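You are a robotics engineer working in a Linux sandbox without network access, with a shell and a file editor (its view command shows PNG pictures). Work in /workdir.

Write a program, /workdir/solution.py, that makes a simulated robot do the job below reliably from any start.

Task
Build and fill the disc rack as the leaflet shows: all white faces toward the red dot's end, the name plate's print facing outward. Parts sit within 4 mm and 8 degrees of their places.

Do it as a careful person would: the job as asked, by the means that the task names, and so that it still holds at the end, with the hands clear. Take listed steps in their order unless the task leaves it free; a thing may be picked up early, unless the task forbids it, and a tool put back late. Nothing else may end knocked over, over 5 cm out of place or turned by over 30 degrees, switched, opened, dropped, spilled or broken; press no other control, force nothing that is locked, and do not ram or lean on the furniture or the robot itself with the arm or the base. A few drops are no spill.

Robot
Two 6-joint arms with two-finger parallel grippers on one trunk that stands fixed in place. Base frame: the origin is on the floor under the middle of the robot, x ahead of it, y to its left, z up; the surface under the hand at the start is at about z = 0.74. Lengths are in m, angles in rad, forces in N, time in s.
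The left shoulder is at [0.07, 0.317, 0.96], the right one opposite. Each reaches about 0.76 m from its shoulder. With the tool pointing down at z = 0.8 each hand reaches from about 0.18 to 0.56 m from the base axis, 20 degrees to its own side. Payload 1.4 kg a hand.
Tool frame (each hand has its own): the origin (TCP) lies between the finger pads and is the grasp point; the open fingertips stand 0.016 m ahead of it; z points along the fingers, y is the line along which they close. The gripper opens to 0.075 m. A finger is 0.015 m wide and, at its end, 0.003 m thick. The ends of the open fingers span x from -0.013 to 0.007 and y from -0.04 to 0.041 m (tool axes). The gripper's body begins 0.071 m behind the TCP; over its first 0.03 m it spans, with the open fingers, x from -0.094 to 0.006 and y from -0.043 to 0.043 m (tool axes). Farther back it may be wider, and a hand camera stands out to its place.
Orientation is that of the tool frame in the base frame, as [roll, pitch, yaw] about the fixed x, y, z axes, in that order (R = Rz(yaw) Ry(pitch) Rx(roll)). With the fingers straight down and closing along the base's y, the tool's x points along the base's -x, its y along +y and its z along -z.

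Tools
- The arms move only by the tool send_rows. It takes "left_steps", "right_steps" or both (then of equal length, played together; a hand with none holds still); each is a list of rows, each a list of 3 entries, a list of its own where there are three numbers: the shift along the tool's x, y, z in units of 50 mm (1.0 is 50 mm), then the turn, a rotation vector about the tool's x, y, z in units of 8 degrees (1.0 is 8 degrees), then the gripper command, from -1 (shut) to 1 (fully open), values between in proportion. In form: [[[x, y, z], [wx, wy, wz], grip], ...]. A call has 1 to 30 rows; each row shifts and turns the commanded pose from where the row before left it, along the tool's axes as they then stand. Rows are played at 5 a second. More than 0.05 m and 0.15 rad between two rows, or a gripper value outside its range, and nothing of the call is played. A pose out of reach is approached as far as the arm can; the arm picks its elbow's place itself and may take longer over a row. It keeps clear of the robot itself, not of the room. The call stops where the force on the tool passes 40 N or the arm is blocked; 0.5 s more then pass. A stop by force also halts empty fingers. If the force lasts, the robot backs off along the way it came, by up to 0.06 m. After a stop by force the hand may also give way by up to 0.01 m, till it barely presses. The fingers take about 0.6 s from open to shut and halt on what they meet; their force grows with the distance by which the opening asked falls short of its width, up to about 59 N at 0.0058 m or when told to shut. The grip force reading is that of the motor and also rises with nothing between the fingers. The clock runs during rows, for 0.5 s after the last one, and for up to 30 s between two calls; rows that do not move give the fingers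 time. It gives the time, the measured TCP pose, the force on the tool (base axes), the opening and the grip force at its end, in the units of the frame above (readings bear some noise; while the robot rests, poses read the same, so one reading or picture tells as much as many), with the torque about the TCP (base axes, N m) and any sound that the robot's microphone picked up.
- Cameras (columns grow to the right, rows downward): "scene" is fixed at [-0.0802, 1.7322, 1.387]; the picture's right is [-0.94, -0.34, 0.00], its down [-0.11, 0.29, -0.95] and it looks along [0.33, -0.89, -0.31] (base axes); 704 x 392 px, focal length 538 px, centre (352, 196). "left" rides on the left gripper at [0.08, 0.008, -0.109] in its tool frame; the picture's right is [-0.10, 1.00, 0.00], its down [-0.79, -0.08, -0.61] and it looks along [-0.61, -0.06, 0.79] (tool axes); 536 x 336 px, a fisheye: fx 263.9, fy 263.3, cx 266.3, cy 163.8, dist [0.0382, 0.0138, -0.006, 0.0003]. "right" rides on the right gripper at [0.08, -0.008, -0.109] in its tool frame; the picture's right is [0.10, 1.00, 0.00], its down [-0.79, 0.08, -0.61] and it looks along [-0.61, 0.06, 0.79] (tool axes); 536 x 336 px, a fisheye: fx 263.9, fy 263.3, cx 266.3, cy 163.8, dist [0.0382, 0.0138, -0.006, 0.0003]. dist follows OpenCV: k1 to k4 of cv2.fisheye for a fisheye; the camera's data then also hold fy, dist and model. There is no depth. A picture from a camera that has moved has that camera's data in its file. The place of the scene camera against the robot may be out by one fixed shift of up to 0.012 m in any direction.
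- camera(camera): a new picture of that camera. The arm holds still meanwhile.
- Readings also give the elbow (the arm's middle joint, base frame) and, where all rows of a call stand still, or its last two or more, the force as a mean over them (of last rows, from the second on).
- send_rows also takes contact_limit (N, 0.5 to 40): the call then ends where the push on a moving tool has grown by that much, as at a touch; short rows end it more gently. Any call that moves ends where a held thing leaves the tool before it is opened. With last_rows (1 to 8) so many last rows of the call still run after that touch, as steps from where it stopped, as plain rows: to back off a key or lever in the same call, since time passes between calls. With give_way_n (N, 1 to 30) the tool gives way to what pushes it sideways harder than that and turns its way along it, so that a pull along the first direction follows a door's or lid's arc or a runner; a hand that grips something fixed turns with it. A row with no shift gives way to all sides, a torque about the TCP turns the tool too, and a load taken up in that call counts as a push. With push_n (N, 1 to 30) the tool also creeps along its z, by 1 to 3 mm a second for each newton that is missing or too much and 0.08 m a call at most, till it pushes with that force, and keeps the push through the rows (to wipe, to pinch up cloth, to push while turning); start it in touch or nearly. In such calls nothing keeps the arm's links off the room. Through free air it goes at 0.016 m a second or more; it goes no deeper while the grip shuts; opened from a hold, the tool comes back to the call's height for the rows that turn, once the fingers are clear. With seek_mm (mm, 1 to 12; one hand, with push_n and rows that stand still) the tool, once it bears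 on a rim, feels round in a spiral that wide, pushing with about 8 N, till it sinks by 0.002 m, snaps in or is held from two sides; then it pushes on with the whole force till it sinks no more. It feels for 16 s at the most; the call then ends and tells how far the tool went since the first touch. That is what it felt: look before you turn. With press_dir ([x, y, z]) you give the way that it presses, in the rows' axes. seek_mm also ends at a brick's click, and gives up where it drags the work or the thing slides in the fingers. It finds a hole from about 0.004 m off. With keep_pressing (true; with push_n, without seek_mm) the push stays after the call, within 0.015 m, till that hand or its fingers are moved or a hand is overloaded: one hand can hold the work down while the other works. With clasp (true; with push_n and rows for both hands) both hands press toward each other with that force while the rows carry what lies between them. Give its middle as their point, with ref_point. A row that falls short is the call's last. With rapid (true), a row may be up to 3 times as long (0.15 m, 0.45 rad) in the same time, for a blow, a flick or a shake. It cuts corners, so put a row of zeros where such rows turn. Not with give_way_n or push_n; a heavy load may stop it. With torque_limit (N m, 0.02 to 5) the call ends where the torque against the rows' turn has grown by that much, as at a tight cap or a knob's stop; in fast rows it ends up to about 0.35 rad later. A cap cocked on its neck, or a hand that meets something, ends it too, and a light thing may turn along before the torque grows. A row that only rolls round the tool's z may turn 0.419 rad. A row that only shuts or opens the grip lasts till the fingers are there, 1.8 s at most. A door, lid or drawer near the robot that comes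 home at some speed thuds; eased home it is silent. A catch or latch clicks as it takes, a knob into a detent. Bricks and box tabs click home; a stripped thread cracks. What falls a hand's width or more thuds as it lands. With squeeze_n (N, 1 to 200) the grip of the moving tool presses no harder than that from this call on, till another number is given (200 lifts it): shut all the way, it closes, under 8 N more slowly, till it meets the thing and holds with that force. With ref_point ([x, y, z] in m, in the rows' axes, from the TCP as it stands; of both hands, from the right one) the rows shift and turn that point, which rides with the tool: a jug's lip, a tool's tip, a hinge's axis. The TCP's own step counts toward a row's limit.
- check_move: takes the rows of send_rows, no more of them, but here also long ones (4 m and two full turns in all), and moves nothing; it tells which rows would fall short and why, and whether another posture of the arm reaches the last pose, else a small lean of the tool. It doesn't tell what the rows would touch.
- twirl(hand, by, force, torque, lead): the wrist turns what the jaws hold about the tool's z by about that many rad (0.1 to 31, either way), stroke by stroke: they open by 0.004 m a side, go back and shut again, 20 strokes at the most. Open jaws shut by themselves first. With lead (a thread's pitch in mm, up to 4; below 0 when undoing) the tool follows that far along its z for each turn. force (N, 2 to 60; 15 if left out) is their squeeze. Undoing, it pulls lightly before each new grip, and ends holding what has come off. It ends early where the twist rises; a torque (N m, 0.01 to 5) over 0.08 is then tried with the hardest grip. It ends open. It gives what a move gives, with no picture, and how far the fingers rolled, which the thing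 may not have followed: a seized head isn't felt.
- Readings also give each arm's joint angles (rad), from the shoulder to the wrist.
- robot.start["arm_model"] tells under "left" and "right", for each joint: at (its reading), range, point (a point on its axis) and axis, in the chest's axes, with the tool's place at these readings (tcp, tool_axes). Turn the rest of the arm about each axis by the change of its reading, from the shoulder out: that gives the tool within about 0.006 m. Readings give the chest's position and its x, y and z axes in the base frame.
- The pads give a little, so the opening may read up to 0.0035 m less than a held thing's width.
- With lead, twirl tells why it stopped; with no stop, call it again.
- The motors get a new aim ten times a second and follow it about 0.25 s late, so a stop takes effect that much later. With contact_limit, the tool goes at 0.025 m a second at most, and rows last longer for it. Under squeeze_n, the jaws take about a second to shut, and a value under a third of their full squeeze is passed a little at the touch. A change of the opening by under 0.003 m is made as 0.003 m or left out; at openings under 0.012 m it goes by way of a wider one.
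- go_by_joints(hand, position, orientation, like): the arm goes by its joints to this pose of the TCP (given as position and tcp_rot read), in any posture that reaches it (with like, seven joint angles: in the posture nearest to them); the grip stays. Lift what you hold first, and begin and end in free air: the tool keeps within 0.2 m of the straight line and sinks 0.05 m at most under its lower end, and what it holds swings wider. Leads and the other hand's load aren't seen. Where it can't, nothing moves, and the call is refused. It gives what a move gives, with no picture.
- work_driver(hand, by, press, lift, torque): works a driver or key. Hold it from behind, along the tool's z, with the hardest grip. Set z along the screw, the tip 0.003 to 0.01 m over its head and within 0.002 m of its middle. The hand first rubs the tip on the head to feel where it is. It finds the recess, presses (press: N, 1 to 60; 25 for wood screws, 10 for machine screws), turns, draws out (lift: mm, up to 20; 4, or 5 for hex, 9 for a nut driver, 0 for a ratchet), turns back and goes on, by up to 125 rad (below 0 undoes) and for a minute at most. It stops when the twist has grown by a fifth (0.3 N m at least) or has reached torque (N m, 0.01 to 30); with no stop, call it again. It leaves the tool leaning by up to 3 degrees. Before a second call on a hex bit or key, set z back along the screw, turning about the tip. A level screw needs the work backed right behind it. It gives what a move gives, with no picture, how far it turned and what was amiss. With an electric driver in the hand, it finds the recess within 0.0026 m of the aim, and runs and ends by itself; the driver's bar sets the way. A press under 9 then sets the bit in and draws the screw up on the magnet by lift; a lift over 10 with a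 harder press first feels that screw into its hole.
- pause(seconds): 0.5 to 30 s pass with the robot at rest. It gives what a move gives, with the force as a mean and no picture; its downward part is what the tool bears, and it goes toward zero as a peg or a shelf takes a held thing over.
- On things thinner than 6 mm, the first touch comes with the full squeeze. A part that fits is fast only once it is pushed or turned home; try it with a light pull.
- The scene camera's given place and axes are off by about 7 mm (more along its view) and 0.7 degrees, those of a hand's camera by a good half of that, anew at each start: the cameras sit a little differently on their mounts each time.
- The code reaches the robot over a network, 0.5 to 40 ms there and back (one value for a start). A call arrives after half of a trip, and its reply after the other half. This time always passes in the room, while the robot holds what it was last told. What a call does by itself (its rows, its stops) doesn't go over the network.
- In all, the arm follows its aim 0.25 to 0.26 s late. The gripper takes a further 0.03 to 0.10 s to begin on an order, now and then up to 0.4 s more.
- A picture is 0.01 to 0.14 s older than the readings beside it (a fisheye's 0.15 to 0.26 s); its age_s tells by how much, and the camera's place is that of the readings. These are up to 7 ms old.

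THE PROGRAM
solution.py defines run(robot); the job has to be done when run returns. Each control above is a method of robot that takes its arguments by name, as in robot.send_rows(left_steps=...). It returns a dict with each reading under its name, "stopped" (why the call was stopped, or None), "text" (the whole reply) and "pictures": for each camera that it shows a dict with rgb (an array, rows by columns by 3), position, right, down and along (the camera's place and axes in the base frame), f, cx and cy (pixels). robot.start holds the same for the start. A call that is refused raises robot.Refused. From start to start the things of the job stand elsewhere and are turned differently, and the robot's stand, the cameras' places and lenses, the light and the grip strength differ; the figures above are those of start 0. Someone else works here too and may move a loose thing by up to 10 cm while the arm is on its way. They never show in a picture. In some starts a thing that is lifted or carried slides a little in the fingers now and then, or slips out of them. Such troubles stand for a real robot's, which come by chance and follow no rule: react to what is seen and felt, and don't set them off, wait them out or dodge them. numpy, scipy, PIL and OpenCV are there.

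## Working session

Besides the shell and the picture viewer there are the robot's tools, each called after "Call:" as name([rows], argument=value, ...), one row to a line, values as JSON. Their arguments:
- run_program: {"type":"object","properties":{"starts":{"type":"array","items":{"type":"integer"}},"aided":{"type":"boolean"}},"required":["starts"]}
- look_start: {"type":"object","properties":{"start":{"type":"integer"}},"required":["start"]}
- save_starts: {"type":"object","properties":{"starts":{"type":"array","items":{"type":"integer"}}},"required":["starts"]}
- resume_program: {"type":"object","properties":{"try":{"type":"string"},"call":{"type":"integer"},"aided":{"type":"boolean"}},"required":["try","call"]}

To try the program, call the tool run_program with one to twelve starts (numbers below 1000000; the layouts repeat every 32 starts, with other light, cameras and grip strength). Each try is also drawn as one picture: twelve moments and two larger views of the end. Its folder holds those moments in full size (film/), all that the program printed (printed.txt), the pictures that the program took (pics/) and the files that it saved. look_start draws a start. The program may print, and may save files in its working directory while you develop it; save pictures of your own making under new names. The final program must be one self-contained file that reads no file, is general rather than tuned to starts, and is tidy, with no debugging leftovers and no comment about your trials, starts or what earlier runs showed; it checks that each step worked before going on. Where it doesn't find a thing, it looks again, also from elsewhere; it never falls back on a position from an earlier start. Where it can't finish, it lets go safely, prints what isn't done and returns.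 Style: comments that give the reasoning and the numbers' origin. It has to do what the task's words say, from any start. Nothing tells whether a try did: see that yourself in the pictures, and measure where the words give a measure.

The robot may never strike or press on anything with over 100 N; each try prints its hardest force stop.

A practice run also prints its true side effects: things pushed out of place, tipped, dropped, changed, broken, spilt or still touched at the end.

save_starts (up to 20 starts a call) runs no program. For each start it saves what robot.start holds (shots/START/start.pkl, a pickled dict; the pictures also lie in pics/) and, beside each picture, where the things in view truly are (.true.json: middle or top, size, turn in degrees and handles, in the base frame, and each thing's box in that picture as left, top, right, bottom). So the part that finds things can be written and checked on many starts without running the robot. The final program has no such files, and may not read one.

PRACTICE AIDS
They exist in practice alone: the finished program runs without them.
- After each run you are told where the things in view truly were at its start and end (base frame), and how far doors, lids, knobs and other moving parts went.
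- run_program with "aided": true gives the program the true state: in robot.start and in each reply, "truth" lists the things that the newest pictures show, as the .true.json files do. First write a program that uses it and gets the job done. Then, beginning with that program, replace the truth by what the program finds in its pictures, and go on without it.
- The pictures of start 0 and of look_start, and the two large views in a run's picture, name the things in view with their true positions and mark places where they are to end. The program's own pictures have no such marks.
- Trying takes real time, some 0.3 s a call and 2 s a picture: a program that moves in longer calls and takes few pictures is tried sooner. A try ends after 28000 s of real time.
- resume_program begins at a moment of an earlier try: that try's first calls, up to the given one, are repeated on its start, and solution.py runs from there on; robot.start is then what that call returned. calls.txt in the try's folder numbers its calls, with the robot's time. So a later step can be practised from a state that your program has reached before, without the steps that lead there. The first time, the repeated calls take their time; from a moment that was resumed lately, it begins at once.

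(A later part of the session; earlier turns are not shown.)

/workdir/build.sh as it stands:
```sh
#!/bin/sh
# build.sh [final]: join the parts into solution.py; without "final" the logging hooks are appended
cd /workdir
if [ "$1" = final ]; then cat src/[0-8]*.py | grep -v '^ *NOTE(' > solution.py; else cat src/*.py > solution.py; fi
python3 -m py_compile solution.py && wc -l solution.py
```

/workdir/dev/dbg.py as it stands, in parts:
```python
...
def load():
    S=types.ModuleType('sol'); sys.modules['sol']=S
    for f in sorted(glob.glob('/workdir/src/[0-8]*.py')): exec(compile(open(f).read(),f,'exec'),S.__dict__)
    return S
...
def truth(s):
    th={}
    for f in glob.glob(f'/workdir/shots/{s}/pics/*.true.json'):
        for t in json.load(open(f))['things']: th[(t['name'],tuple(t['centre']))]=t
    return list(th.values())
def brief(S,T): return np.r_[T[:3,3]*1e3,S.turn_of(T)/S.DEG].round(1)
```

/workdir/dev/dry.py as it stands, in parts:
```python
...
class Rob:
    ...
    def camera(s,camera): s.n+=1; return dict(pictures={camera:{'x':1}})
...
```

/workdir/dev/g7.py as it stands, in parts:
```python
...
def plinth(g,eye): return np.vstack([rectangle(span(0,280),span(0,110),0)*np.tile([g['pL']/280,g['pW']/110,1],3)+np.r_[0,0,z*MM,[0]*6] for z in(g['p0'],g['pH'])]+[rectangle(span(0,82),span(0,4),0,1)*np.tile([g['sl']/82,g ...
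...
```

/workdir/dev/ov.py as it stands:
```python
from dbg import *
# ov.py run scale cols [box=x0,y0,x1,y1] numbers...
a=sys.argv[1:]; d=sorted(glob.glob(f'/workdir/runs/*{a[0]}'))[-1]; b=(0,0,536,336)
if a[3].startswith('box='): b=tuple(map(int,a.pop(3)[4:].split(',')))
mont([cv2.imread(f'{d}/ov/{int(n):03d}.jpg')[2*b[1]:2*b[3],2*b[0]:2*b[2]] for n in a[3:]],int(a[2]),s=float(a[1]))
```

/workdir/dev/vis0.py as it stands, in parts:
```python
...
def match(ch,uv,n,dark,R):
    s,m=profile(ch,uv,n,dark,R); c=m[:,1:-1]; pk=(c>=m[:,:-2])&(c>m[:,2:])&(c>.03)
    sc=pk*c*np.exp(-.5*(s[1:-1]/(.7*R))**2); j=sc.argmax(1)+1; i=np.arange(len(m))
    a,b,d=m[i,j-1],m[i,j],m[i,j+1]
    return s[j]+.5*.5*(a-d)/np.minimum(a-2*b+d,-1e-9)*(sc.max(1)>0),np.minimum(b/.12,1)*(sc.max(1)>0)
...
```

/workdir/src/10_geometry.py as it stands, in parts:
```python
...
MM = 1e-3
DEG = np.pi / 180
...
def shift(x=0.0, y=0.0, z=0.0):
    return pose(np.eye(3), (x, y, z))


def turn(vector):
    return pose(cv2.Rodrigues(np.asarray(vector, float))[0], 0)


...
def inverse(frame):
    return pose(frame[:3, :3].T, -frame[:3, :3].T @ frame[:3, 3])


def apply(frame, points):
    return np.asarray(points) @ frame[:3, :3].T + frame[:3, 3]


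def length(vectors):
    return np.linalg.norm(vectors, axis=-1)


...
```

View /workdir/v/m.png

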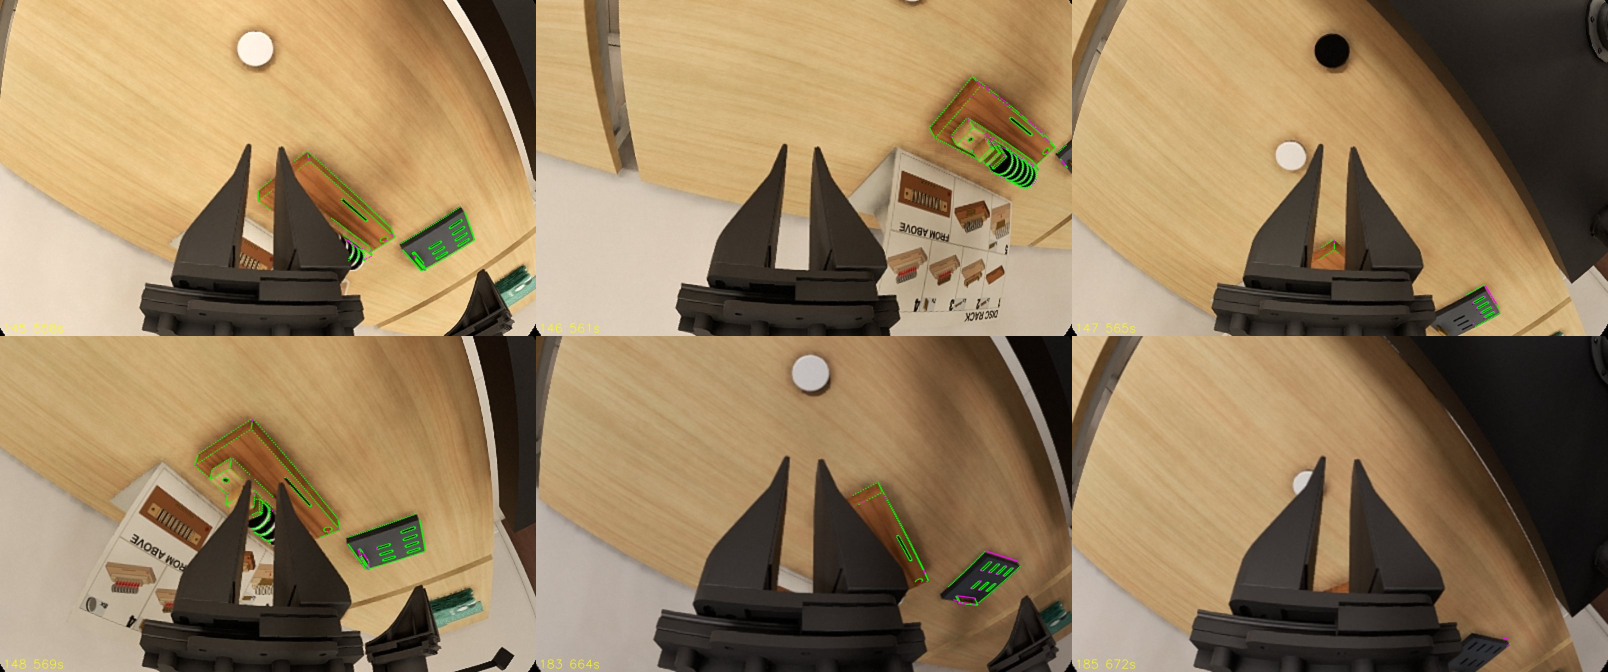

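```bash
cd /workdir && python3 dev/ov.py 016_start11 0.85 2 box=0,0,536,250 7 9 14 44; cd dev; python3 - <<'EOF'
from dbg import *
S=load(); from sol import *
for n in (4,7,8,9,10,12,15,20,44):
    arm,p=pickle.load(open(f'/workdir/runs/016_start11/ov/{n:03d}.pkl','rb')); j=arm.belief.job
    print(n,brief(S,j.plinth.state),(arm.state[:12]/DEG).round(1),(arm.camera.state[:3,3]/MM).round(1))
EOF
```

```text
4 [564.7 279.8 740.   -0.    0.  -89.2] [-0.   0.1  0.2  1.6  1.1 -0.  -0.   0.   0.   0.   0.  -0. ] [  76.2    7.1 -111.2]
7 [564.2 278.3 740.   -0.    0.  -90.1] [ 0.  -0.   0.4  1.5  1.   0.9  0.  -0.  -0.   0.  -0.   0. ] [  76.2    7.1 -111.3]
8 [565.1 275.9 740.   -0.    0.  -90.3] [ 0.1  0.   0.4  1.6  1.1  1.2  0.1  0.   0.   0.1  0.1 -0. ] [  76.1    7.1 -111.3]
9 [564.7 276.5 740.   -0.    0.  -90.1] [ 0.1  0.   0.3  1.6  1.1  1.2  0.   0.1  0.1  0.   0.1 -0. ] [  76.1    7.1 -111.3]
10 [564.1 276.4 740.   -0.   -0.  -90.1] [ 0.1  0.   0.3  1.6  1.1  1.2  0.1  0.   0.   0.1  0.2 -0. ] [  76.1    7.1 -111.3]
12 [564.4 274.4 740.   -0.   -0.  -89.7] [ 0.1  0.1  0.3  1.6  1.1  1.2  0.3  0.1  0.   0.1  0.8 -0.1] [  76.1    7.2 -111.3]
15 [565.1 271.6 740.   -0.   -0.  -89.7] [ 0.1  0.1  0.3  1.6  1.1  1.1  0.3 -0.  -0.   0.1  1.  -0.1] [  76.1    7.2 -111.4]
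20 [566.  271.7 740.   -0.    0.  -89.1] [ 0.1  0.2  0.3  1.6  1.3  0.9  0.4  0.1 -0.1 -0.   0.9 -0.5] [  76.     7.1 -111.4]
44 [567.  269.4 740.   -0.    0.  -88. ] [ 0.1  0.4 -0.   1.5  2.1  0.4  0.4 -0.1 -0.   0.   0.4 -1.2] [  75.5    6.4 -111.3]
```

View /workdir/v/m.png

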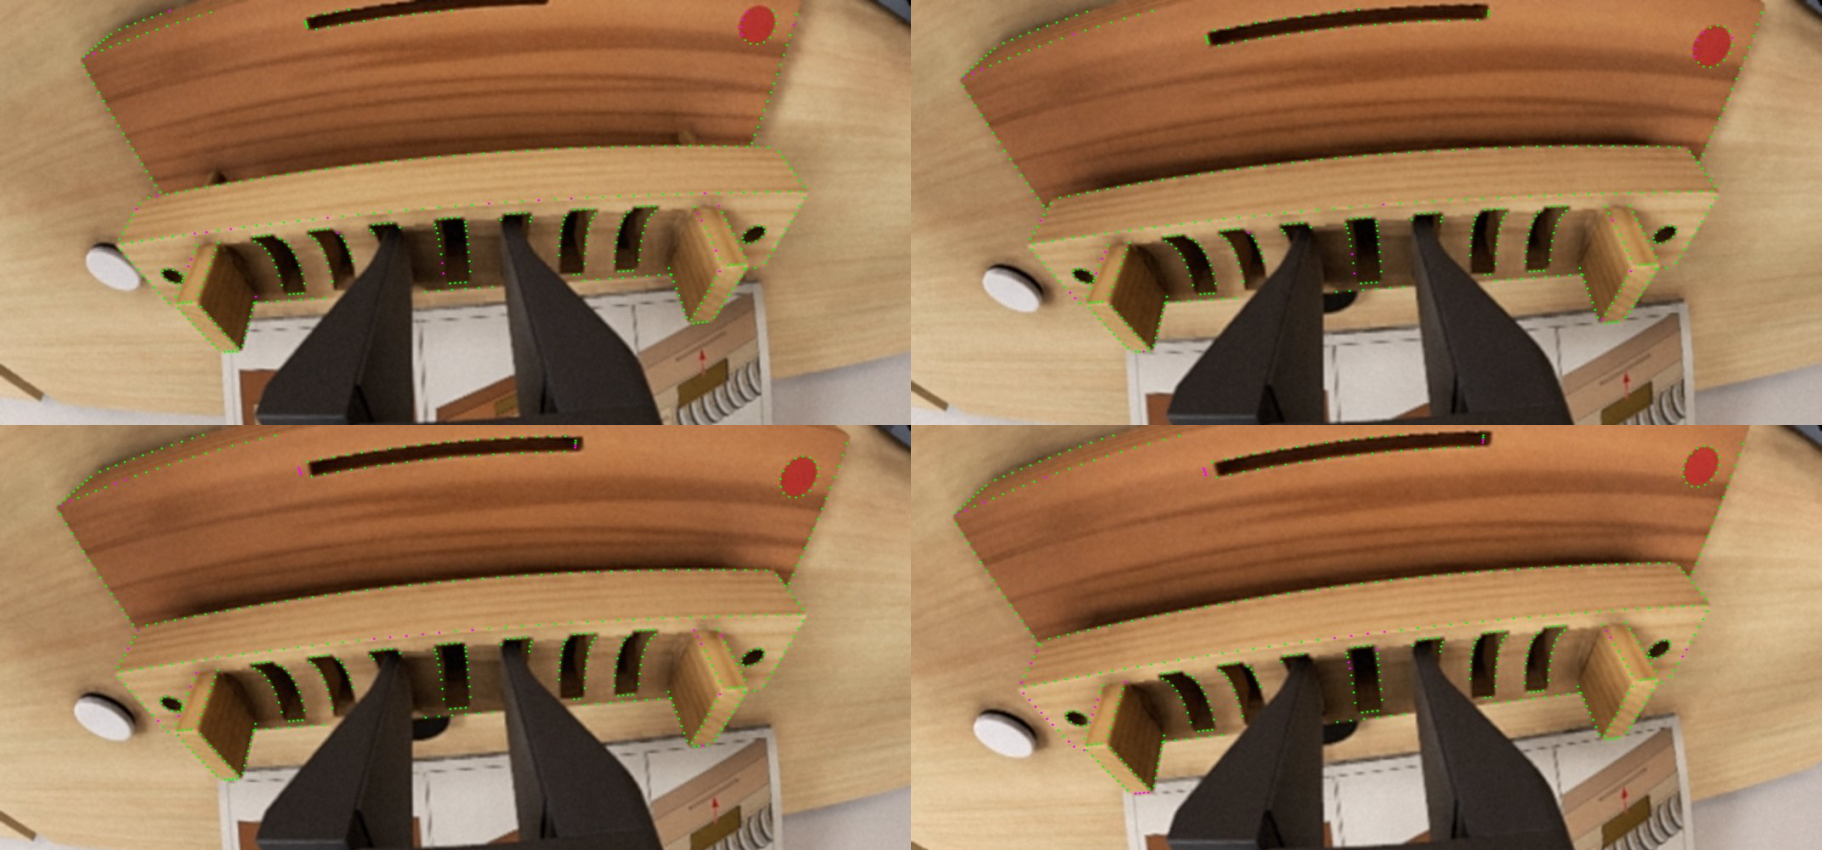

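```bash
cd /workdir && cat > dev/stat.py <<'EOF'
import sys,glob,re,numpy as np,collections
np.set_printoptions(precision=2,suppress=True,linewidth=170)
A=collections.defaultdict(list); C=collections.defaultdict(list); N=collections.defaultdict(list)
for d in sorted(glob.glob(f'/workdir/runs/{sys.argv[1]}*')):
    n=0
    for l in open(d+'/log.txt'):
        m=re.match(r'\S+ \S+ \S+ (A|C) (\w+)[^\[]*\[(.*?)\] \[(.*?)\] \[(.*?)\]',l)
        if not m: continue
        v=np.array([float(x) for g in m.groups()[2:] for x in g.split()])
        if m[1]=='A': n+=1; A[m[2]].append(v)
        else: C[m[2]].append(v); N[m[2]].append(n); n=0
for k in A:
    a=np.array(A[k]); c=np.array(C[k]); f=a[a[:,2]>-3.5]
    print(k,'tries',np.bincount(N[k])[1:],'fail |x|>.8: %d of %d'%((abs(f[:,0])>.8).sum(),len(f)),'depth hist',np.histogram(-a[:,2],[-9,0,1,2,3,4,5,6,7,30])[0])
    if len(c): print('   home',c.mean(0)[:6],c.std(0)[:6],'zmax',np.sort(c[:,2])[-3:],'Fz max',c[:,8].max())
EOF
python3 dev/stat.py 016; cat > dev/reach.py <<'EOF'
from dbg import *
S=load(); from sol import *
L,R=np.array([.06,.3]),np.array([.06,-.3])
for s in range(22):
    tr=truth(s); th=lambda n:[shift(*t['centre'][:2],.74)@turn(Z*t['yaw']*DEG) for t in tr if t['name']==n]
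    P=th('rack plinth')[0]; r=th('rack rail')[0]; D=np.array([d[:2,3] for d in th('show disc')]); lf=th('leaflet')
    near=np.minimum(length(D-L),length(D-R))
    print(s,'slot %.3f plate %.3f seat %.3f rail %.3f'%tuple(length(p[:2]-L) for p in(apply(P,(0,-.042,0)),th('name plate')[0][:3,3],apply(P,(0,.018,0)),r[:3,3])),len(D),'far',np.sort(near)[-2:],'Rfar %.2f minx %.2f'%(length(D-R).max(),D[:,0].min()),'leaf',[apply(inverse(P),l[:3,3])[:2] for l in lf])
print(sorted({t['name'] for s in range(22) for t in truth(s)})); print([t for s in range(22) for t in truth(s) if t['name']=='leaflet'][:1])
EOF
cd dev; python3 reach.py
```

```text
rail tries [7 2 1] fail |x|>.8: 10 of 18 depth hist [ 3 12  2  1  3  2  5  0  0]
   home [ -0.17  -0.05 -13.83  -0.21   0.09   0.08] [0.32 0.27 0.58 0.32 0.35 0.23] zmax [-13.12 -13.11 -13.03] Fz max 2.8
divider tries [38 19  3  1  0  1  0  1] fail |x|>.8: 27 of 40 depth hist [ 8 26  6  0  0  3  8 16 36]
   home [  0.1    0.04 -17.39  -0.15   0.09   0.13] [0.21 0.36 0.66 0.55 0.31 0.29] zmax [-15.79 -15.78 -15.39] Fz max 5.3
disc tries [46 11] fail |x|>.8: 3 of 11 depth hist [ 0  0  0  6  6  7 16 21 12]
   home [  0.34   0.49 -27.97  -0.06   0.33  -0.11] [0.64 0.78 1.08 0.2  0.36 0.18] zmax [-25.65 -25.58 -24.72] Fz max 8.8
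name tries [2] fail |x|>.8: 0 of 0 depth hist [0 0 0 0 0 0 1 0 1]
   home [ 0.23 -0.45 -9.34  0.43 -0.03 -0.12] [0.24 0.15 0.43 0.3  0.02 0.12] zmax [-9.77 -8.9 ] Fz max 1.8
0 slot 0.399 plate 0.546 seat 0.459 rail 0.263 6 far [0.435 0.459] Rfar 0.49 minx 0.27 leaf []
1 slot 0.394 plate 0.515 seat 0.454 rail 0.220 6 far [0.506 0.573] Rfar 0.57 minx 0.24 leaf []
2 slot 0.365 plate 0.504 seat 0.424 rail 0.303 6 far [0.534 0.626] Rfar 0.63 minx 0.26 leaf []
3 slot 0.468 plate 0.451 seat 0.528 rail 0.288 6 far [0.494 0.499] Rfar 0.52 minx 0.28 leaf []
4 slot 0.524 plate 0.543 seat 0.583 rail 0.367 6 far [0.585 0.689] Rfar 0.69 minx 0.33 leaf []
5 slot 0.490 plate 0.555 seat 0.431 rail 0.272 6 far [0.466 0.482] Rfar 0.49 minx 0.25 leaf []
6 slot 0.381 plate 0.513 seat 0.439 rail 0.228 6 far [0.48  0.528] Rfar 0.69 minx 0.35 leaf []
7 slot 0.491 plate 0.580 seat 0.433 rail 0.267 6 far [0.534 0.569] Rfar 0.57 minx 0.31 leaf []
8 slot 0.459 plate 0.512 seat 0.512 rail 0.289 6 far [0.481 0.689] Rfar 0.69 minx 0.33 leaf []
9 slot 0.327 plate 0.452 seat 0.386 rail 0.189 6 far [0.349 0.441] Rfar 0.47 minx 0.18 leaf []
10 slot 0.430 plate 0.459 seat 0.489 rail 0.239 6 far [0.476 0.481] Rfar 0.48 minx 0.23 leaf []
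11 slot 0.473 plate 0.517 seat 0.533 rail 0.349 6 far [0.503 0.514] Rfar 0.57 minx 0.35 leaf []
12 slot 0.461 plate 0.465 seat 0.402 rail 0.249 6 far [0.483 0.652] Rfar 0.65 minx 0.22 leaf []
13 slot 0.567 plate 0.461 seat 0.626 rail 0.411 6 far [0.514 0.6  ] Rfar 0.60 minx 0.37 leaf []
14 slot 0.415 plate 0.502 seat 0.475 rail 0.240 6 far [0.459 0.516] Rfar 0.52 minx 0.31 leaf []
15 slot 0.440 plate 0.538 seat 0.498 rail 0.259 6 far [0.458 0.515] Rfar 0.52 minx 0.29 leaf []
16 slot 0.406 plate 0.427 seat 0.466 rail 0.257 6 far [0.507 0.518] Rfar 0.52 minx 0.28 leaf []
17 slot 0.410 plate 0.502 seat 0.455 rail 0.257 6 far [0.421 0.432] Rfar 0.43 minx 0.20 leaf []
18 slot 0.723 plate 0.630 seat 0.664 rail 0.515 6 far [0.404 0.469] Rfar 0.47 minx 0.25 leaf []
19 slot 0.582 plate 0.487 seat 0.526 rail 0.411 6 far [0.461 0.545] Rfar 0.57 minx 0.27 leaf []
20 slot 0.516 plate 0.508 seat 0.576 rail 0.379 6 far [0.59  0.704] Rfar 0.70 minx 0.37 leaf []
21 slot 0.518 plate 0.471 seat 0.462 rail 0.283 6 far [0.561 0.563] Rfar 0.56 minx 0.36 leaf []
['divider', 'name plate', 'rack plinth', 'rack rail', 'show disc']
[]
```

```bash
cd /workdir && ls && wc -l src/* dev/* && cat build.sh && cat src/10_geometry.py src/20_shapes.py
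```

```text
__pycache__
build.sh
dev
exp
pics
runs
shots
solution.py
src
start0
summ.py
up.py
v
     119 src/10_geometry.py
     223 src/20_shapes.py
      91 src/30_belief.py
     249 src/40_vision.py
     181 src/50_arm.py
     281 src/60_job.py
      41 src/90_dev.py
       0 dev/__pycache__
      71 dev/base.py
      28 dev/dbg.py
      56 dev/dry.py
      16 dev/f1.py
      11 dev/f2.pkl
      44 dev/f2.py
       5 dev/g1.pkl
      11 dev/g1.py
      37 dev/g2.py
      20 dev/g3.py
    1492 dev/g3_16.pkl
    1180 dev/g3_17.pkl
    1608 dev/g3_2.pkl
    1518 dev/g3_21.pkl
       7 dev/g4.py
    3519 dev/g4_16.pkl
    2388 dev/g4_17.pkl
    3245 dev/g4_2.pkl
    2983 dev/g4_21.pkl
      28 dev/g5.py
      10 dev/g6.py
      48 dev/g7.py
      40 dev/g8.py
       7 dev/held.py
      16 dev/l1.py
       3 dev/lg.sh
      10 dev/mont.py
       5 dev/ov.py
      22 dev/r1.py
      11 dev/raw.py
       9 dev/reach.py
      15 dev/stat.py
      15 dev/t1.py
      20 dev/t2.py
      20 dev/t3.py
     114 dev/vis0.py
   19817 totalwc: dev/__pycache__: Is a directory
```

```bash
cd /workdir && cat src/30_belief.py src/40_vision.py
```

```text
# ---------------------------------------------------------------------------------------------
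# What is believed: the places of all things and the errors of the arms, with one covariance
# ---------------------------------------------------------------------------------------------

def doubt(shifts, turns):
    """Standard deviations of a pose along and about its own axes, from mm and degrees."""
    return np.r_[np.ones(3) * shifts * MM, np.ones(3) * turns * DEG]


class Belief:
    """Its members are bodies and arms. Each owns some slots of the covariance, and has a state
    and a method that corrects this state by a step in those slots."""

    def __init__(self):
        self.members = []
        self.covariance = np.zeros((0, 0))

    def enrol(self, member, deviations):
        member.belief = self
        member.slots = len(self.covariance) + np.arange(len(deviations))
        self.covariance = block_diag(self.covariance, np.diag(np.square(deviations)))
        self.members.append(member)

    def loosen(self, slots, deviations, kept=1.0):
        """Keep this share of the slots' old errors, and add new ones."""
        self.covariance[:, slots] *= kept
        self.covariance.T[:, slots] *= kept
        self.covariance[slots, slots] += np.square(deviations)

    def save(self):
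        return [member.state for member in self.members], self.covariance.copy()

    def restore(self, saved, step=None):
        self.covariance = saved[1].copy()
        for member, state in zip(self.members, saved[0]):
            member.state = state
            if step is not None and state is not None:
                member.correct(step[member.slots])

    def bodies(self):
        return [m for m in self.members if isinstance(m, Body) and m.known()]


class Body:
    """A rigid thing. Its state is its pose in its parent (an arm, a body, or None for the room),
    or None while it is lost."""

    def __init__(self, belief, name, shape):
        self.name, self.shape = name, shape
        self.parent = self.state = None
        belief.enrol(self, np.zeros(6))

    def put(self, parent, state, deviations=0.0):
        self.parent, self.state = parent, state
        self.belief.loosen(self.slots, deviations, kept=0.0)

    def loosen(self, deviations):
        self.belief.loosen(self.slots, deviations)

    def may_have_slid(self, shift_mm, turn_degrees):
        """Add doubt in the ways in which a thing on the bench can move. A disc has no turn."""
        up = abs(self.world()[2, :3])
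        self.loosen(doubt(shift_mm * (1 - up), turn_degrees * up * (not isinstance(self.shape, Disc))))

    def correct(self, step):
        self.state = self.state @ shift(*step[:3]) @ turn(step[3:])

    def known(self):
        return self.state is not None and (not isinstance(self.parent, Body) or self.parent.known())

    def world(self):
        return self.state if self.parent is None else self.parent.world() @ self.state

    def twists(self):
        """How each slot of the belief moves the body: speed at the base's origin, then spin."""
        frame = self.world()
        axes = frame[:3, :3]
        twists = self.parent.twists() if self.parent else np.zeros((6, len(self.belief.covariance)))
        twists[:, self.slots] = np.block([[axes, np.cross(frame[:3, 3], axes.T).T], [0 * axes, axes]])
        return twists

    def root(self):
        """The thing on the bench in which the body sits, or the body itself."""
        return self.parent.root() if isinstance(self.parent, Body) else self

    def family(self):
        """The body with all that sits in it."""
        return [self] + [member for child in self.belief.bodies() if child.parent is self
                         for member in child.family()]


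# ---------------------------------------------------------------------------------------------
# Seeing
# ---------------------------------------------------------------------------------------------

# From log red, green and blue to brightness and two colour contrasts. Red against green gets the
# most weight: it parts the plinth from the pale wood and hardly changes in a shadow.
CONTRASTS = np.float32([[0.35, 2.5, 0], [0.45, -2.5, 0.8], [0.2, 0, -0.8]])
FAINT, CLEAR = 0.03, 0.12  # log contrast a pixel: wood grain stays below the first
GAMMA = 2.2


def edge_strength(slopes, one_way):
    return np.where(one_way, np.maximum(slopes[..., 0], 0), length(slopes))


class View:
    """One picture of a hand camera."""

    def __init__(self, camera, picture):
        self.camera, self.belief, self.picture = camera, camera.belief, picture
        self.rgb = np.float32(picture["rgb"])
        self.size = np.array(self.rgb.shape[1::-1])
        # The lens blurs light, not pixel values, so an edge is at its true place only in
        # linear light. The rough search can do with a softer picture.
        self.light = cv2.GaussianBlur((self.rgb / 255) ** GAMMA, (0, 0), 0.6)
        soft = np.log(cv2.GaussianBlur(self.rgb, (0, 0), 1.1) + 12) @ CONTRASTS
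        self.slopes = [cv2.Sobel(soft, -1, 1, 0) / 8, cv2.Sobel(soft, -1, 0, 1) / 8]
        for slope in self.slopes:
            slope[[0, -1]] = slope[:, [0, -1]] = 0

    def pixels(self, points):
        """OpenCV's fisheye model. The given centre counts from the corner of the first pixel."""
        lens = self.picture
        local = apply(inverse(self.camera.world()), points)
        aside = length(local[..., :2])[..., None] + 1e-12
        angle = np.arctan2(aside, local[..., 2:])
        bent = angle * np.polyval([*lens["dist"][::-1], 1], np.minimum(angle, 1.6) ** 2)
        return (local[..., :2] * bent / aside * (lens["f"], lens["fy"])
                + (lens["cx"] - 0.5, lens["cy"] - 0.5))

    def shows(self, points, obstacles):
        """Which points are inside the picture (its corners are black) and not hidden."""
        offsets = abs(self.pixels(points) - self.size / 2)
        shown = (offsets < self.size / 2 - 5).all(1) & (length(offsets) < 0.53 * self.size[0])
        eye = self.camera.world()[:3, 3]
        for body in obstacles:
            into = inverse(body.world())
            local, local_eye = apply(into, points), apply(into, eye)
            for solid in body.shape.solids:
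                if solid.heights(local_eye).max() > 0.015:  # else it is the camera's own housing
                    shown[shown] = ~solid.hides(local[shown], local_eye, body.shape.grown * MM)
        return shown

    def colours(self, points):
        pixels = np.float32(self.pixels(points))
        return cv2.remap(self.rgb, pixels[..., 0], pixels[..., 1], cv2.INTER_LINEAR)

    def samples(self, bodies):
        """The edge samples that ought to show, and how the belief's slots move their pixels."""
        eye = self.camera.world()[:3, 3]
        rows, owners = [], []
        for index, body in enumerate(bodies):
            frame = body.world()
            edges = body.shape.edges(apply(inverse(frame), eye)).reshape(-1, 3, 3) @ frame[:3, :3].T
            edges[:, 0] += frame[:3, 3]
            rows.append(edges)
            owners += [index] * len(edges)
        rows = np.vstack(rows)
        own_fingers = isinstance(bodies[0].shape, Hand)
        shown = self.shows(rows[:, 0], [] if own_fingers else self.belief.bodies())
        points, stretch, bright = rows[shown].transpose(1, 0, 2)
        owners = np.array(owners)[shown]
        pixels = self.pixels(points)
        lens = np.stack([self.pixels(points + 1e-5 * axis) - pixels for axis in (X, Y, Z)], 2) / 1e-5
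        along = np.einsum("nij,nj->ni", lens, stretch)
        normals = along[:, ::-1] * (-1, 1) / (length(along)[:, None] + 1e-9)
        normals[np.einsum("ni,nij,nj->n", normals, lens, bright) < 0] *= -1
        twists = np.array([body.twists() for body in bodies]) - self.camera.twists()
        motion = np.concatenate([lens, np.cross(points[:, None], lens)], 2) @ twists[owners]
        # Samples nearer together than 4 pixels tell the same thing twice.
        return SimpleNamespace(pixels=pixels, normals=normals, one_way=bright.any(1), motion=motion,
                               weights=np.minimum(length(along) / 4, 1), owners=owners)

    def nearest_edges(self, samples, reach):
        """For each sample: how far along its normal the likeliest edge is, and how clear (0 to 1)."""
        steps = np.arange(-reach - 1, reach + 1.1, 0.5)
        points = samples.pixels[:, None] + steps[:, None] * samples.normals[:, None]
        aside = (samples.normals[:, ::-1] * (-1, 1))[:, None]
        light = sum(cv2.remap(self.light, np.float32(points + k * aside), None, cv2.INTER_CUBIC,
                              borderMode=cv2.BORDER_REPLICATE) for k in (-1, 0, 1)) / 3
        slopes = (light[:, 2:] - light[:, :-2]) / (light.mean(1, keepdims=True) + 0.01)
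        strength = edge_strength(slopes @ CONTRASTS / GAMMA, samples.one_way[:, None])
        before, here, after = strength[:, :-2], strength[:, 1:-1], strength[:, 2:]
        peaks = here * ((here >= before) & (here > after) & (here > FAINT))
        offsets = steps[2:-2] + 0.25 * (before - after) / np.minimum(before - 2 * here + after, -1e-9)
        best = np.arange(len(peaks)), (peaks * np.exp(-(steps[2:-2] / reach) ** 2)).argmax(1)
        return np.where(peaks[best] > 0, offsets[best], reach), np.minimum(peaks[best] / CLEAR, 1)

    def support(self, bodies):
        """The share of the bodies' edges that the picture has within a pixel of their place."""
        samples = self.samples(bodies)
        if samples.weights.sum() < 5:
            return 0.0
        offsets, clarity = self.nearest_edges(samples, 2)
        return np.average((abs(offsets) < 1) * clarity, weights=samples.weights)

    def rough_step(self, samples, root, reach):
        """Try many plausible changes of the belief (in standard deviations: columns of root) and
        give the one that lays the samples best on edges. The three changes that move the pixels
        most are scanned in a grid up to reach pixels; the best hits are then varied in all six."""
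        picked = slice(None, None, 1 + len(samples.pixels) // 300)
        pixels, normals, weights = samples.pixels[picked], samples.normals[picked], samples.weights[picked]
        motion = (samples.motion[picked] @ root).reshape(2 * len(pixels), -1)
        _, sizes, modes = np.linalg.svd(motion / np.sqrt(len(pixels)), full_matrices=False)
        sizes, modes = sizes[:6] + 1e-6, modes[:6]

        def best_of(trials):
            moved = pixels + (trials @ (motion @ modes.T).T).reshape(len(trials), -1, 2)
            columns, rows = np.clip(moved.round().astype(int), 0, self.size - 1).transpose(2, 0, 1)
            slopes = sum(self.slopes[k][rows, columns] * np.float32(normals[:, k, None]) for k in (0, 1))
            hits = np.minimum(edge_strength(slopes, samples.one_way[picked]) / CLEAR, 1)
            merit = hits @ weights / weights.sum() - 0.004 * (trials ** 2).sum(1)
            return trials[np.argsort(-merit)[:25]]

        counts = (np.minimum(3.2 * sizes[:3], (reach, reach, reach / 2)) / 2).astype(int)
        grid = np.array(list(product(*(range(-n, n + 1) for n in counts), [0], [0], [0])))
        best = best_of(2 * grid / sizes)
        chance = np.random.default_rng(0)
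        for spread in (2.0, 1.2, 0.7):
            noise = chance.normal(size=(30, *best.shape)) * np.minimum(spread / sizes, 0.7)
            best = best_of(np.vstack([best, *(best + noise)]))
        return best[0] @ modes

    def fit(self, bodies, need=0.5, reach=30):
        """Correct the belief so that the bodies' edges lie on those of the picture (an iterated
        Kalman update). Gives their support; if that is under need, nothing changes and it gives 0."""
        saved = self.belief.save()
        values, vectors = np.linalg.eigh(self.belief.covariance)
        root = (vectors * np.sqrt(abs(values)))[:, values > 1e-14]
        step = None
        for radius in (None, 4, 3, 2, 2):
            samples = self.samples(bodies)
            if samples.weights.sum() < 5:
                self.belief.restore(saved)
                return 0.0
            if radius is None:
                step = self.rough_step(samples, root, reach)
            else:
                offsets, clarity = self.nearest_edges(samples, radius)
                effect = np.einsum("ni,nij->nj", samples.normals, samples.motion) @ root
                wanted = offsets + effect @ step
                # An edge is found to half a pixel. The models' own errors don't average out,
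                # so a picture counts as 100 samples at most.
                trust = clarity * samples.weights * min(1, 100 / samples.weights.sum()) / 0.5 ** 2
                for _ in range(4):
                    weights = trust / (1 + ((wanted - effect @ step) / (0.3 * radius)) ** 2)
                    information = np.eye(len(step)) + effect.T @ (effect * weights[:, None])
                    step = np.linalg.solve(information, effect.T @ (weights * wanted))
            self.belief.restore(saved, root @ step)
        support = self.support(bodies)
        if support < need:
            self.belief.restore(saved)
            return 0.0
        self.belief.covariance = root @ np.linalg.solve(information, root.T)
        return support

    def sightings(self, shape, count):
        """Poses on the bench where a plan view of the picture has the shape's pattern, best first."""
        cell, cells = 2.5 * MM, 400
        corner = self.camera.world()[:2, 3] - cell * cells / 2
        plan = np.dstack([*(np.mgrid[:cells, :cells] * cell + corner[:, None, None]),
                          np.full((cells, cells), TABLE + shape.height * MM)])
        hands = [body for body in self.belief.bodies() if isinstance(body.shape, Hand)]
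        shown = self.shows(plan.reshape(-1, 3), hands).reshape(cells, cells)
        tint = np.float32((tints(self.colours(plan), shown)[shape.tint] - 0.5) * shown)
        merits = []
        for yaw in shape.yaws:
            half = int(length(shape.outside).max() * MM / cell) + 8
            pattern = np.zeros((2 * half + 1, 2 * half + 1), np.float32)
            for points, sign in ((shape.inside, 1), (shape.outside, -1)):
                spots = (points @ turn(Z * yaw * DEG)[:2, :2].T * MM / cell).round().astype(int)
                np.add.at(pattern, tuple(spots.T + half), sign / len(points))
            merits.append(cv2.filter2D(tint, -1, pattern, borderType=cv2.BORDER_CONSTANT))
        merit, yaws = np.max(merits, 0), np.argmax(merits, 0)
        found = []
        while len(found) < count and merit.max() > shape.likeness:
            spot = np.unravel_index(merit.argmax(), merit.shape)
            found.append(shift(*plan[spot][:2], TABLE) @ turn(Z * shape.yaws[yaws[spot]] * DEG))
            merit[length(plan - plan[spot]) < shape.apart * MM] = 0
        return found

    def tone(self, body, points_mm):
        """The log colour of a body at those of these points that show, or NaN if none does."""
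        points = apply(body.world(), np.array(points_mm) * MM)
        points = points[self.shows(points, self.belief.bodies())]
        return np.log(np.median(self.colours(points[None])[0], 0) + 8) if len(points) else np.full(3, np.nan)

    def confirms(self, body):
        """Edges hardly tell which way round the plinth or a disc lies, but colours do."""
        if isinstance(body.shape, Plinth):
            red, green, _ = (self.tone(body, 3 * spokes(8) + (-123, -36, 28))
                             - self.tone(body, 13 * spokes(8) + (-123, -36, 28)))
            return red - green > 0.3
        if isinstance(body.shape, Disc):
            up, ring = np.sign(body.world()[2, 0]), np.roll(spokes(16), 1, 1)
            against_bench = self.tone(body, 12 * ring + 5 * up * X) - self.tone(body, 38 * ring)
            return (against_bench.mean() + 0.15) * up > 0
        return True

    def recognise(self, body, places, need):
        """Fit the body at each of these places and keep the best fit, if it is good enough."""
        parent, before = body.parent, self.belief.save()
        best, outcome = 0.0, before
        for place in places:
            body.put(None, place)
            body.may_have_slid(40, 10)
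            support = self.fit(body.family(), need, reach=12)
            if support > best and self.confirms(body):
                best, outcome = support, self.belief.save()
            self.belief.restore(before)
        self.belief.restore(outcome)
        body.parent = None if best else parent
        return best

    def search(self, body):
        """Look for a thing anywhere on the bench."""
        places = [place @ guise for place in self.sightings(body.shape, body.shape.rivals)
                  for guise in body.shape.guises]
        return self.recognise(body, places, need=0.55)


def tints(colours, shown):
    """How far (0 to 1) each cell of a plan view has each tint. Colours are taken against the
    bench's, which is the commonest warm one, so the light and the camera's cast drop out."""
    logs = np.log(colours + 8)
    wood = shown & (logs[..., 0] - logs[..., 2] > 0.25)
    logs = logs - (np.median(logs[wood], 0) if wood.any() else 0)
    bright = logs.mean(2)

    def ramp(values, low, high):
        return np.clip((values - low) / (high - low), 0, 1)

    grey = np.maximum(ramp(logs[..., 2] - logs[..., 0], 0.12, 0.32), ramp(-bright, 1.1, 1.5))
    return {"red": ramp(logs[..., 0] - logs[..., 1], 0.1, 0.25),
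            "grey": grey,
            "slate": grey * ramp(-bright, 0.1, 0.4),
            "shade": ramp(cv2.blur(bright, (9, 9)) - bright, -0.4, 0.4)}
```

```bash
cd /workdir && cat src/50_arm.py src/90_dev.py
```

```text
# ---------------------------------------------------------------------------------------------
# Moving
# ---------------------------------------------------------------------------------------------

WIDEST = 0.075  # the gripper's full opening
# How the true joints differ from their readings, as fitted to pictures of a thing at rest:
# a fixed offset, a play that is new after every move, and a sag of the wrist under the hand's
# weight (rad for each metre of lever).
JOINT_OFFSET = np.array([0.8, 0.8, 0.8, 1.5, 1.5, 2.5]) * DEG
JOINT_PLAY = np.array([0.15, 0.15, 0.15, 0.2, 0.2, 0.25]) * DEG
WRIST_SAG = 0.16


class Arm:
    """One arm with its hand and camera. All poses that it takes and gives are true ones, as far
    as they are known; its state is the offsets, the play and the sag."""

    def __init__(self, robot, belief, name):
        self.robot, self.name = robot, name
        self.side = 1 if name == "left" else -1
        self.base = np.array([0.06, 0.3 * self.side, 0.96])
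        self.state = np.r_[np.zeros(12), WRIST_SAG]
        belief.enrol(self, np.r_[JOINT_OFFSET, JOINT_PLAY, 0.04])
        # The mean of the mounts that the robot reports; its description gives the scatter.
        right, along = np.array([[-0.0983, 0.9952, 0.001], [-0.6093, -0.0606, 0.7906]])
        right, along = right * (self.side, 1, self.side), along * (1, self.side, 1)
        axes = Rotation.from_matrix(np.c_[right, np.cross(along, right), along]).as_matrix()
        self.camera = Body(belief, name + " camera", Shape())
        self.camera.put(self, pose(axes, (0.08, 0.0078 * self.side, -0.1097)), doubt(4, 0.3))
        self.hand = Body(belief, name + " hand", None)
        self.hand.put(self, shift())
        self.joints = np.zeros(6)
        self.read(robot.start)
        self.asked_opening = self.opening

    def read(self, reply):
        self.reading = pose(Rotation.from_euler("xyz", reply[self.name + "_tcp_rot"]).as_matrix(),
                            reply[self.name + "_position"])
        joints = joints_for(self.base, self.reading)
        kept = np.exp(-abs(joints - self.joints) / (5 * DEG))  # of what was known about the play
        self.state = self.state * np.r_[np.ones(6), kept, 1]
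        self.belief.loosen(self.slots[6:12], JOINT_PLAY * np.sqrt(1 - kept ** 2), kept)
        self.joints = joints
        self.opening = reply[self.name + "_opening"]
        self.force = np.array(reply[self.name + "_force"])
        self.hand.shape = Hand(self.opening)

    def correct(self, step):
        self.state = self.state + step

    def lever(self, joints):
        """How far out from the wrist's pitch joint the hand's weight hangs."""
        frames = chain(self.base, joints)
        return (apply(frames[5], 0.06 * Z) - frames[3][:3, 3]) @ frames[0][:3, 0]

    def errors(self, joints):
        return self.state[:6] + self.state[6:12] + np.eye(6)[3] * self.state[12] * self.lever(joints)

    def frames(self):
        return chain(self.base, self.joints + self.errors(self.joints))

    def world(self):
        return self.frames()[-1]

    def twists(self):
        frames = np.array(self.frames()[:6])
        axes = np.einsum("nij,nj->ni", frames[:, :3, :3], JOINT_AXES)
        joints = np.c_[np.cross(frames[:, :3, 3], axes), axes].T
        twists = np.zeros((6, len(self.belief.covariance)))
        twists[:, self.slots] = np.c_[joints, joints, joints[:, 3] * self.lever(self.joints)]
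        return twists

    def load(self):
        """The part in the fingers, if any."""
        held = [body for body in self.belief.bodies() if body.parent is self]
        return held[2] if len(held) > 2 else None

    def view(self, picture=None, bent=0.6):
        self.belief.loosen(self.slots[6:12], bent * JOINT_PLAY)
        self.belief.loosen(self.slots[:6], 0.03 * DEG)  # the error model is not exact
        return View(self.camera, picture or self.robot.camera(camera=self.name)["pictures"][self.name])

    # -- what the arm can do

    def slack(self, tool):
        """How far the joint that is nearest to its limit stays from it; below 0 out of reach."""
        joints = joints_for(self.base, tool)
        joints = joints - self.errors(joints)
        return min((joints - JOINT_MIN).min(), (JOINT_MAX - joints).min())

    def clearance(self, tools, opening, ignore=(), load=None):
        """The least room that the hand has to spare in these poses. It needs 1 mm at the
        fingertips, which are aimed by sight, and 10 mm from the casing on."""
        points = np.vstack([(solid.corners[:, None] * share + solid.corners * (1 - share)).reshape(-1, 3)
                            for solid in Hand(opening).solids for share in (0.25, 0.5)])
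        points = np.unique(points.round(4), axis=0)
        margins = np.interp(points[:, 2], (-0.06, 0.01), (10 * MM, 1 * MM))
        if load:
            corners = apply(load.state, np.vstack([solid.corners for solid in load.shape.solids]))
            points, margins = np.vstack([points, corners]), np.r_[margins, np.zeros(len(corners))]
        points = np.array([apply(tool, points) for tool in tools])
        gaps = points[..., 2] - TABLE
        for body in self.belief.bodies():
            if body.parent is not self and body not in ignore:
                local = apply(inverse(body.world()), points)
                for solid in body.shape.solids:
                    near = ((local > solid.corners.min(0) - 0.04) & (local < solid.corners.max(0) + 0.04)).all(2)
                    gaps[near] = np.minimum(gaps[near], solid.heights(local[near]).max(1))
        return (gaps - margins).min(1)

    # -- moves

    def send(self, rows, **options):
        grip = 2 * self.asked_opening / WIDEST - 1
        rows = [[list(row[:3, 3] / 0.05), list(turn_of(row) / (8 * DEG)), min(grip, 1.0)] for row in rows]
        for first in range(0, len(rows), 30):
            reply = self.robot.send_rows(**{self.name + "_steps": rows[first:first + 30]}, **options)
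            for member in self.belief.members:
                if isinstance(member, Arm):
                    member.read(reply)
            if reply["stopped"]:
                break
        return reply

    def move(self, *goals, stride=0.035, opening=None, rest=0, **options):
        """Go straight through the goals. The rows are reckoned from where the arm is read to be,
        while they act on what it was last told, so each move also makes up for the last one's lag."""
        if opening is not None:
            self.asked_opening = opening
        last, rows = self.reading, []
        for goal in goals:
            joints = joints_for(self.base, goal)
            aim = chain(self.base, np.clip(joints - self.errors(joints), JOINT_MIN - 0.1 * np.eye(6)[2], JOINT_MAX))[-1]
            way = inverse(last) @ aim
            count = 1 + int(max(length(way[:3, 3]) / stride, length(turn_of(way)) / 0.145))
            stations = [blend(last, aim, k / count) for k in range(count + 1)]
            rows += [inverse(a) @ b for a, b in zip(stations, stations[1:])]
            last = aim
        return self.send(rows + [shift()] * max(rest, not rows), **options)

    def misses(self, goal):
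        """How far the fingertips are from a goal, as one length. The way in which they close
        counts fully, as it needs to be the most exact; a degree counts as a millimetre."""
        miss = inverse(self.world() @ shift(*FINGERTIP)) @ goal @ shift(*FINGERTIP)
        return max(length(miss[:3, 3] * (0.6, 1, 0.5)), length(turn_of(miss)) * MM / DEG)

    def settle(self, goal, within):
        """Friction leaves the arm some millimetres off, so ask again for what is missing. The
        still rows let it come to rest for the next picture, which is 0.25 s old."""
        for _ in range(2):
            self.move(goal, stride=0.015, rest=1)
            if self.misses(goal) < within:
                break

    def rise(self, height, **options):
        self.move(shift(z=height) @ self.world(), **options)

    def route(self, goal):
        """Poses that lead to the goal: up, over by turning all joints evenly (which stays within
        their ranges), and down. It is the lowest one with 15 mm to spare, else the freest."""
        start, best = self.world(), (-np.inf, None)
        opening = max(self.opening, self.asked_opening)
        enough = min(0.015, *self.clearance([start, goal], opening, load=self.load())) - 1 * MM
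        for lifts in sorted(product((0, 0.04, 0.09, 0.15), repeat=2), key=sum):
            first, last = (np.clip(joints_for(self.base, shift(z=lift) @ end), JOINT_MIN, JOINT_MAX)
                           for lift, end in zip(lifts, (start, goal)))
            count = 1 + int(max(length(last - first) / 0.12, length((goal - start)[:3, 3]) / 0.03))
            poses = [chain(self.base, joints)[-1] for joints in np.linspace(first, last, count + 1)]
            room = self.clearance(poses, opening, load=self.load()).min()
            if room > best[0]:
                best = room, poses[lifts[0] == 0:] + [goal] * (lifts[1] > 0)
            if room >= enough:
                break
        return best[1]

    def travel(self, goal, opening=None):
        if opening is not None:
            self.asked_opening = opening
        self.move(*self.route(goal), stride=0.045, rest=1)




# ---- development hooks
import sys, os, time, pickle, traceback
sys.path.insert(0, '/workdir/dev')
import dbg
_S = SimpleNamespace(turn_of=turn_of, DEG=DEG)
_G = SimpleNamespace(n=0, view=None, t=0.0, calls=0, log=None, fits=[])
def NOTE(*a):
    f = lambda x: (dbg.brief(_S, x) if x.shape == (4, 4) else x.round(2)) if isinstance(x, np.ndarray) else round(float(x), 2) if isinstance(x, float) else x
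    if _G.log: print(f'{_G.t:.0f}s c{_G.calls} p{_G.n}', *map(f, a), ' '.join(_G.fits), file=_G.log, flush=True)
    _G.fits = []
def _flush():
    if _G.view is not None:
        cv2.imwrite(f'ov/{_G.n:03d}.jpg', dbg.overlay(_G.view, text=f'{_G.n} {_G.t:.0f}s'), [1, 85]); _G.view = None
_init = Job.__init__
def _i(self, robot):
    _G.job = self; _init(self, robot); self.belief.job = self
Job.__init__ = _i
_view, _send, _fit, _run = Arm.view, Arm.send, View.fit, run
def _v(self, picture=None, **k):
    _flush(); v = _view(self, picture, **k); _G.n += 1; _G.calls += picture is None; _G.view = v
    pickle.dump((self, v.picture), open(f'ov/{_G.n:03d}.pkl', 'wb')); return v
def _s(self, rows, **k):
    _flush(); r = _send(self, rows, **k); _G.t = r['time_s']; _G.calls += (len(rows) + 29) // 30
    print(f'{_G.t:.1f} c{_G.calls}', self.name, len(rows), k, dbg.brief(_S, self.reading)[:3], (self.joints / DEG).round(1), self.force, round(self.opening * 1e3, 1), file=_G.moves, flush=True)
    if r['stopped']: NOTE('STOPPED', r['stopped'])
    return r
def _f(self, bodies, *a, **k):
    r = _fit(self, bodies, *a, **k); _G.fits.append(f'{bodies[0].name[:3]}:{r:.2f}'); return r
Arm.__getstate__ = lambda s: {k: v for k, v in s.__dict__.items() if k != 'robot'}
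def run(robot):
    import types
    m = types.ModuleType('sol'); m.__dict__.update(globals()); sys.modules['sol'] = m
    for c in list(globals().values()):
        if isinstance(c, type) and c.__module__ == Setback.__module__ and c is not Setback: c.__module__ = 'sol'
    Arm.view, Arm.send, View.fit = _v, _s, _f
    os.makedirs('ov', exist_ok=True); _G.log = open('log.txt', 'w'); _G.moves = open('moves.txt', 'w'); t = time.time()
    try: _run(robot)
    except Exception: NOTE(traceback.format_exc()); print(traceback.format_exc().splitlines()[-1])
    _flush(); print(f'robot {_G.t:.0f}s, real {time.time() - t:.0f}s, cpu {time.process_time():.0f}s, {_G.n} pictures')
```

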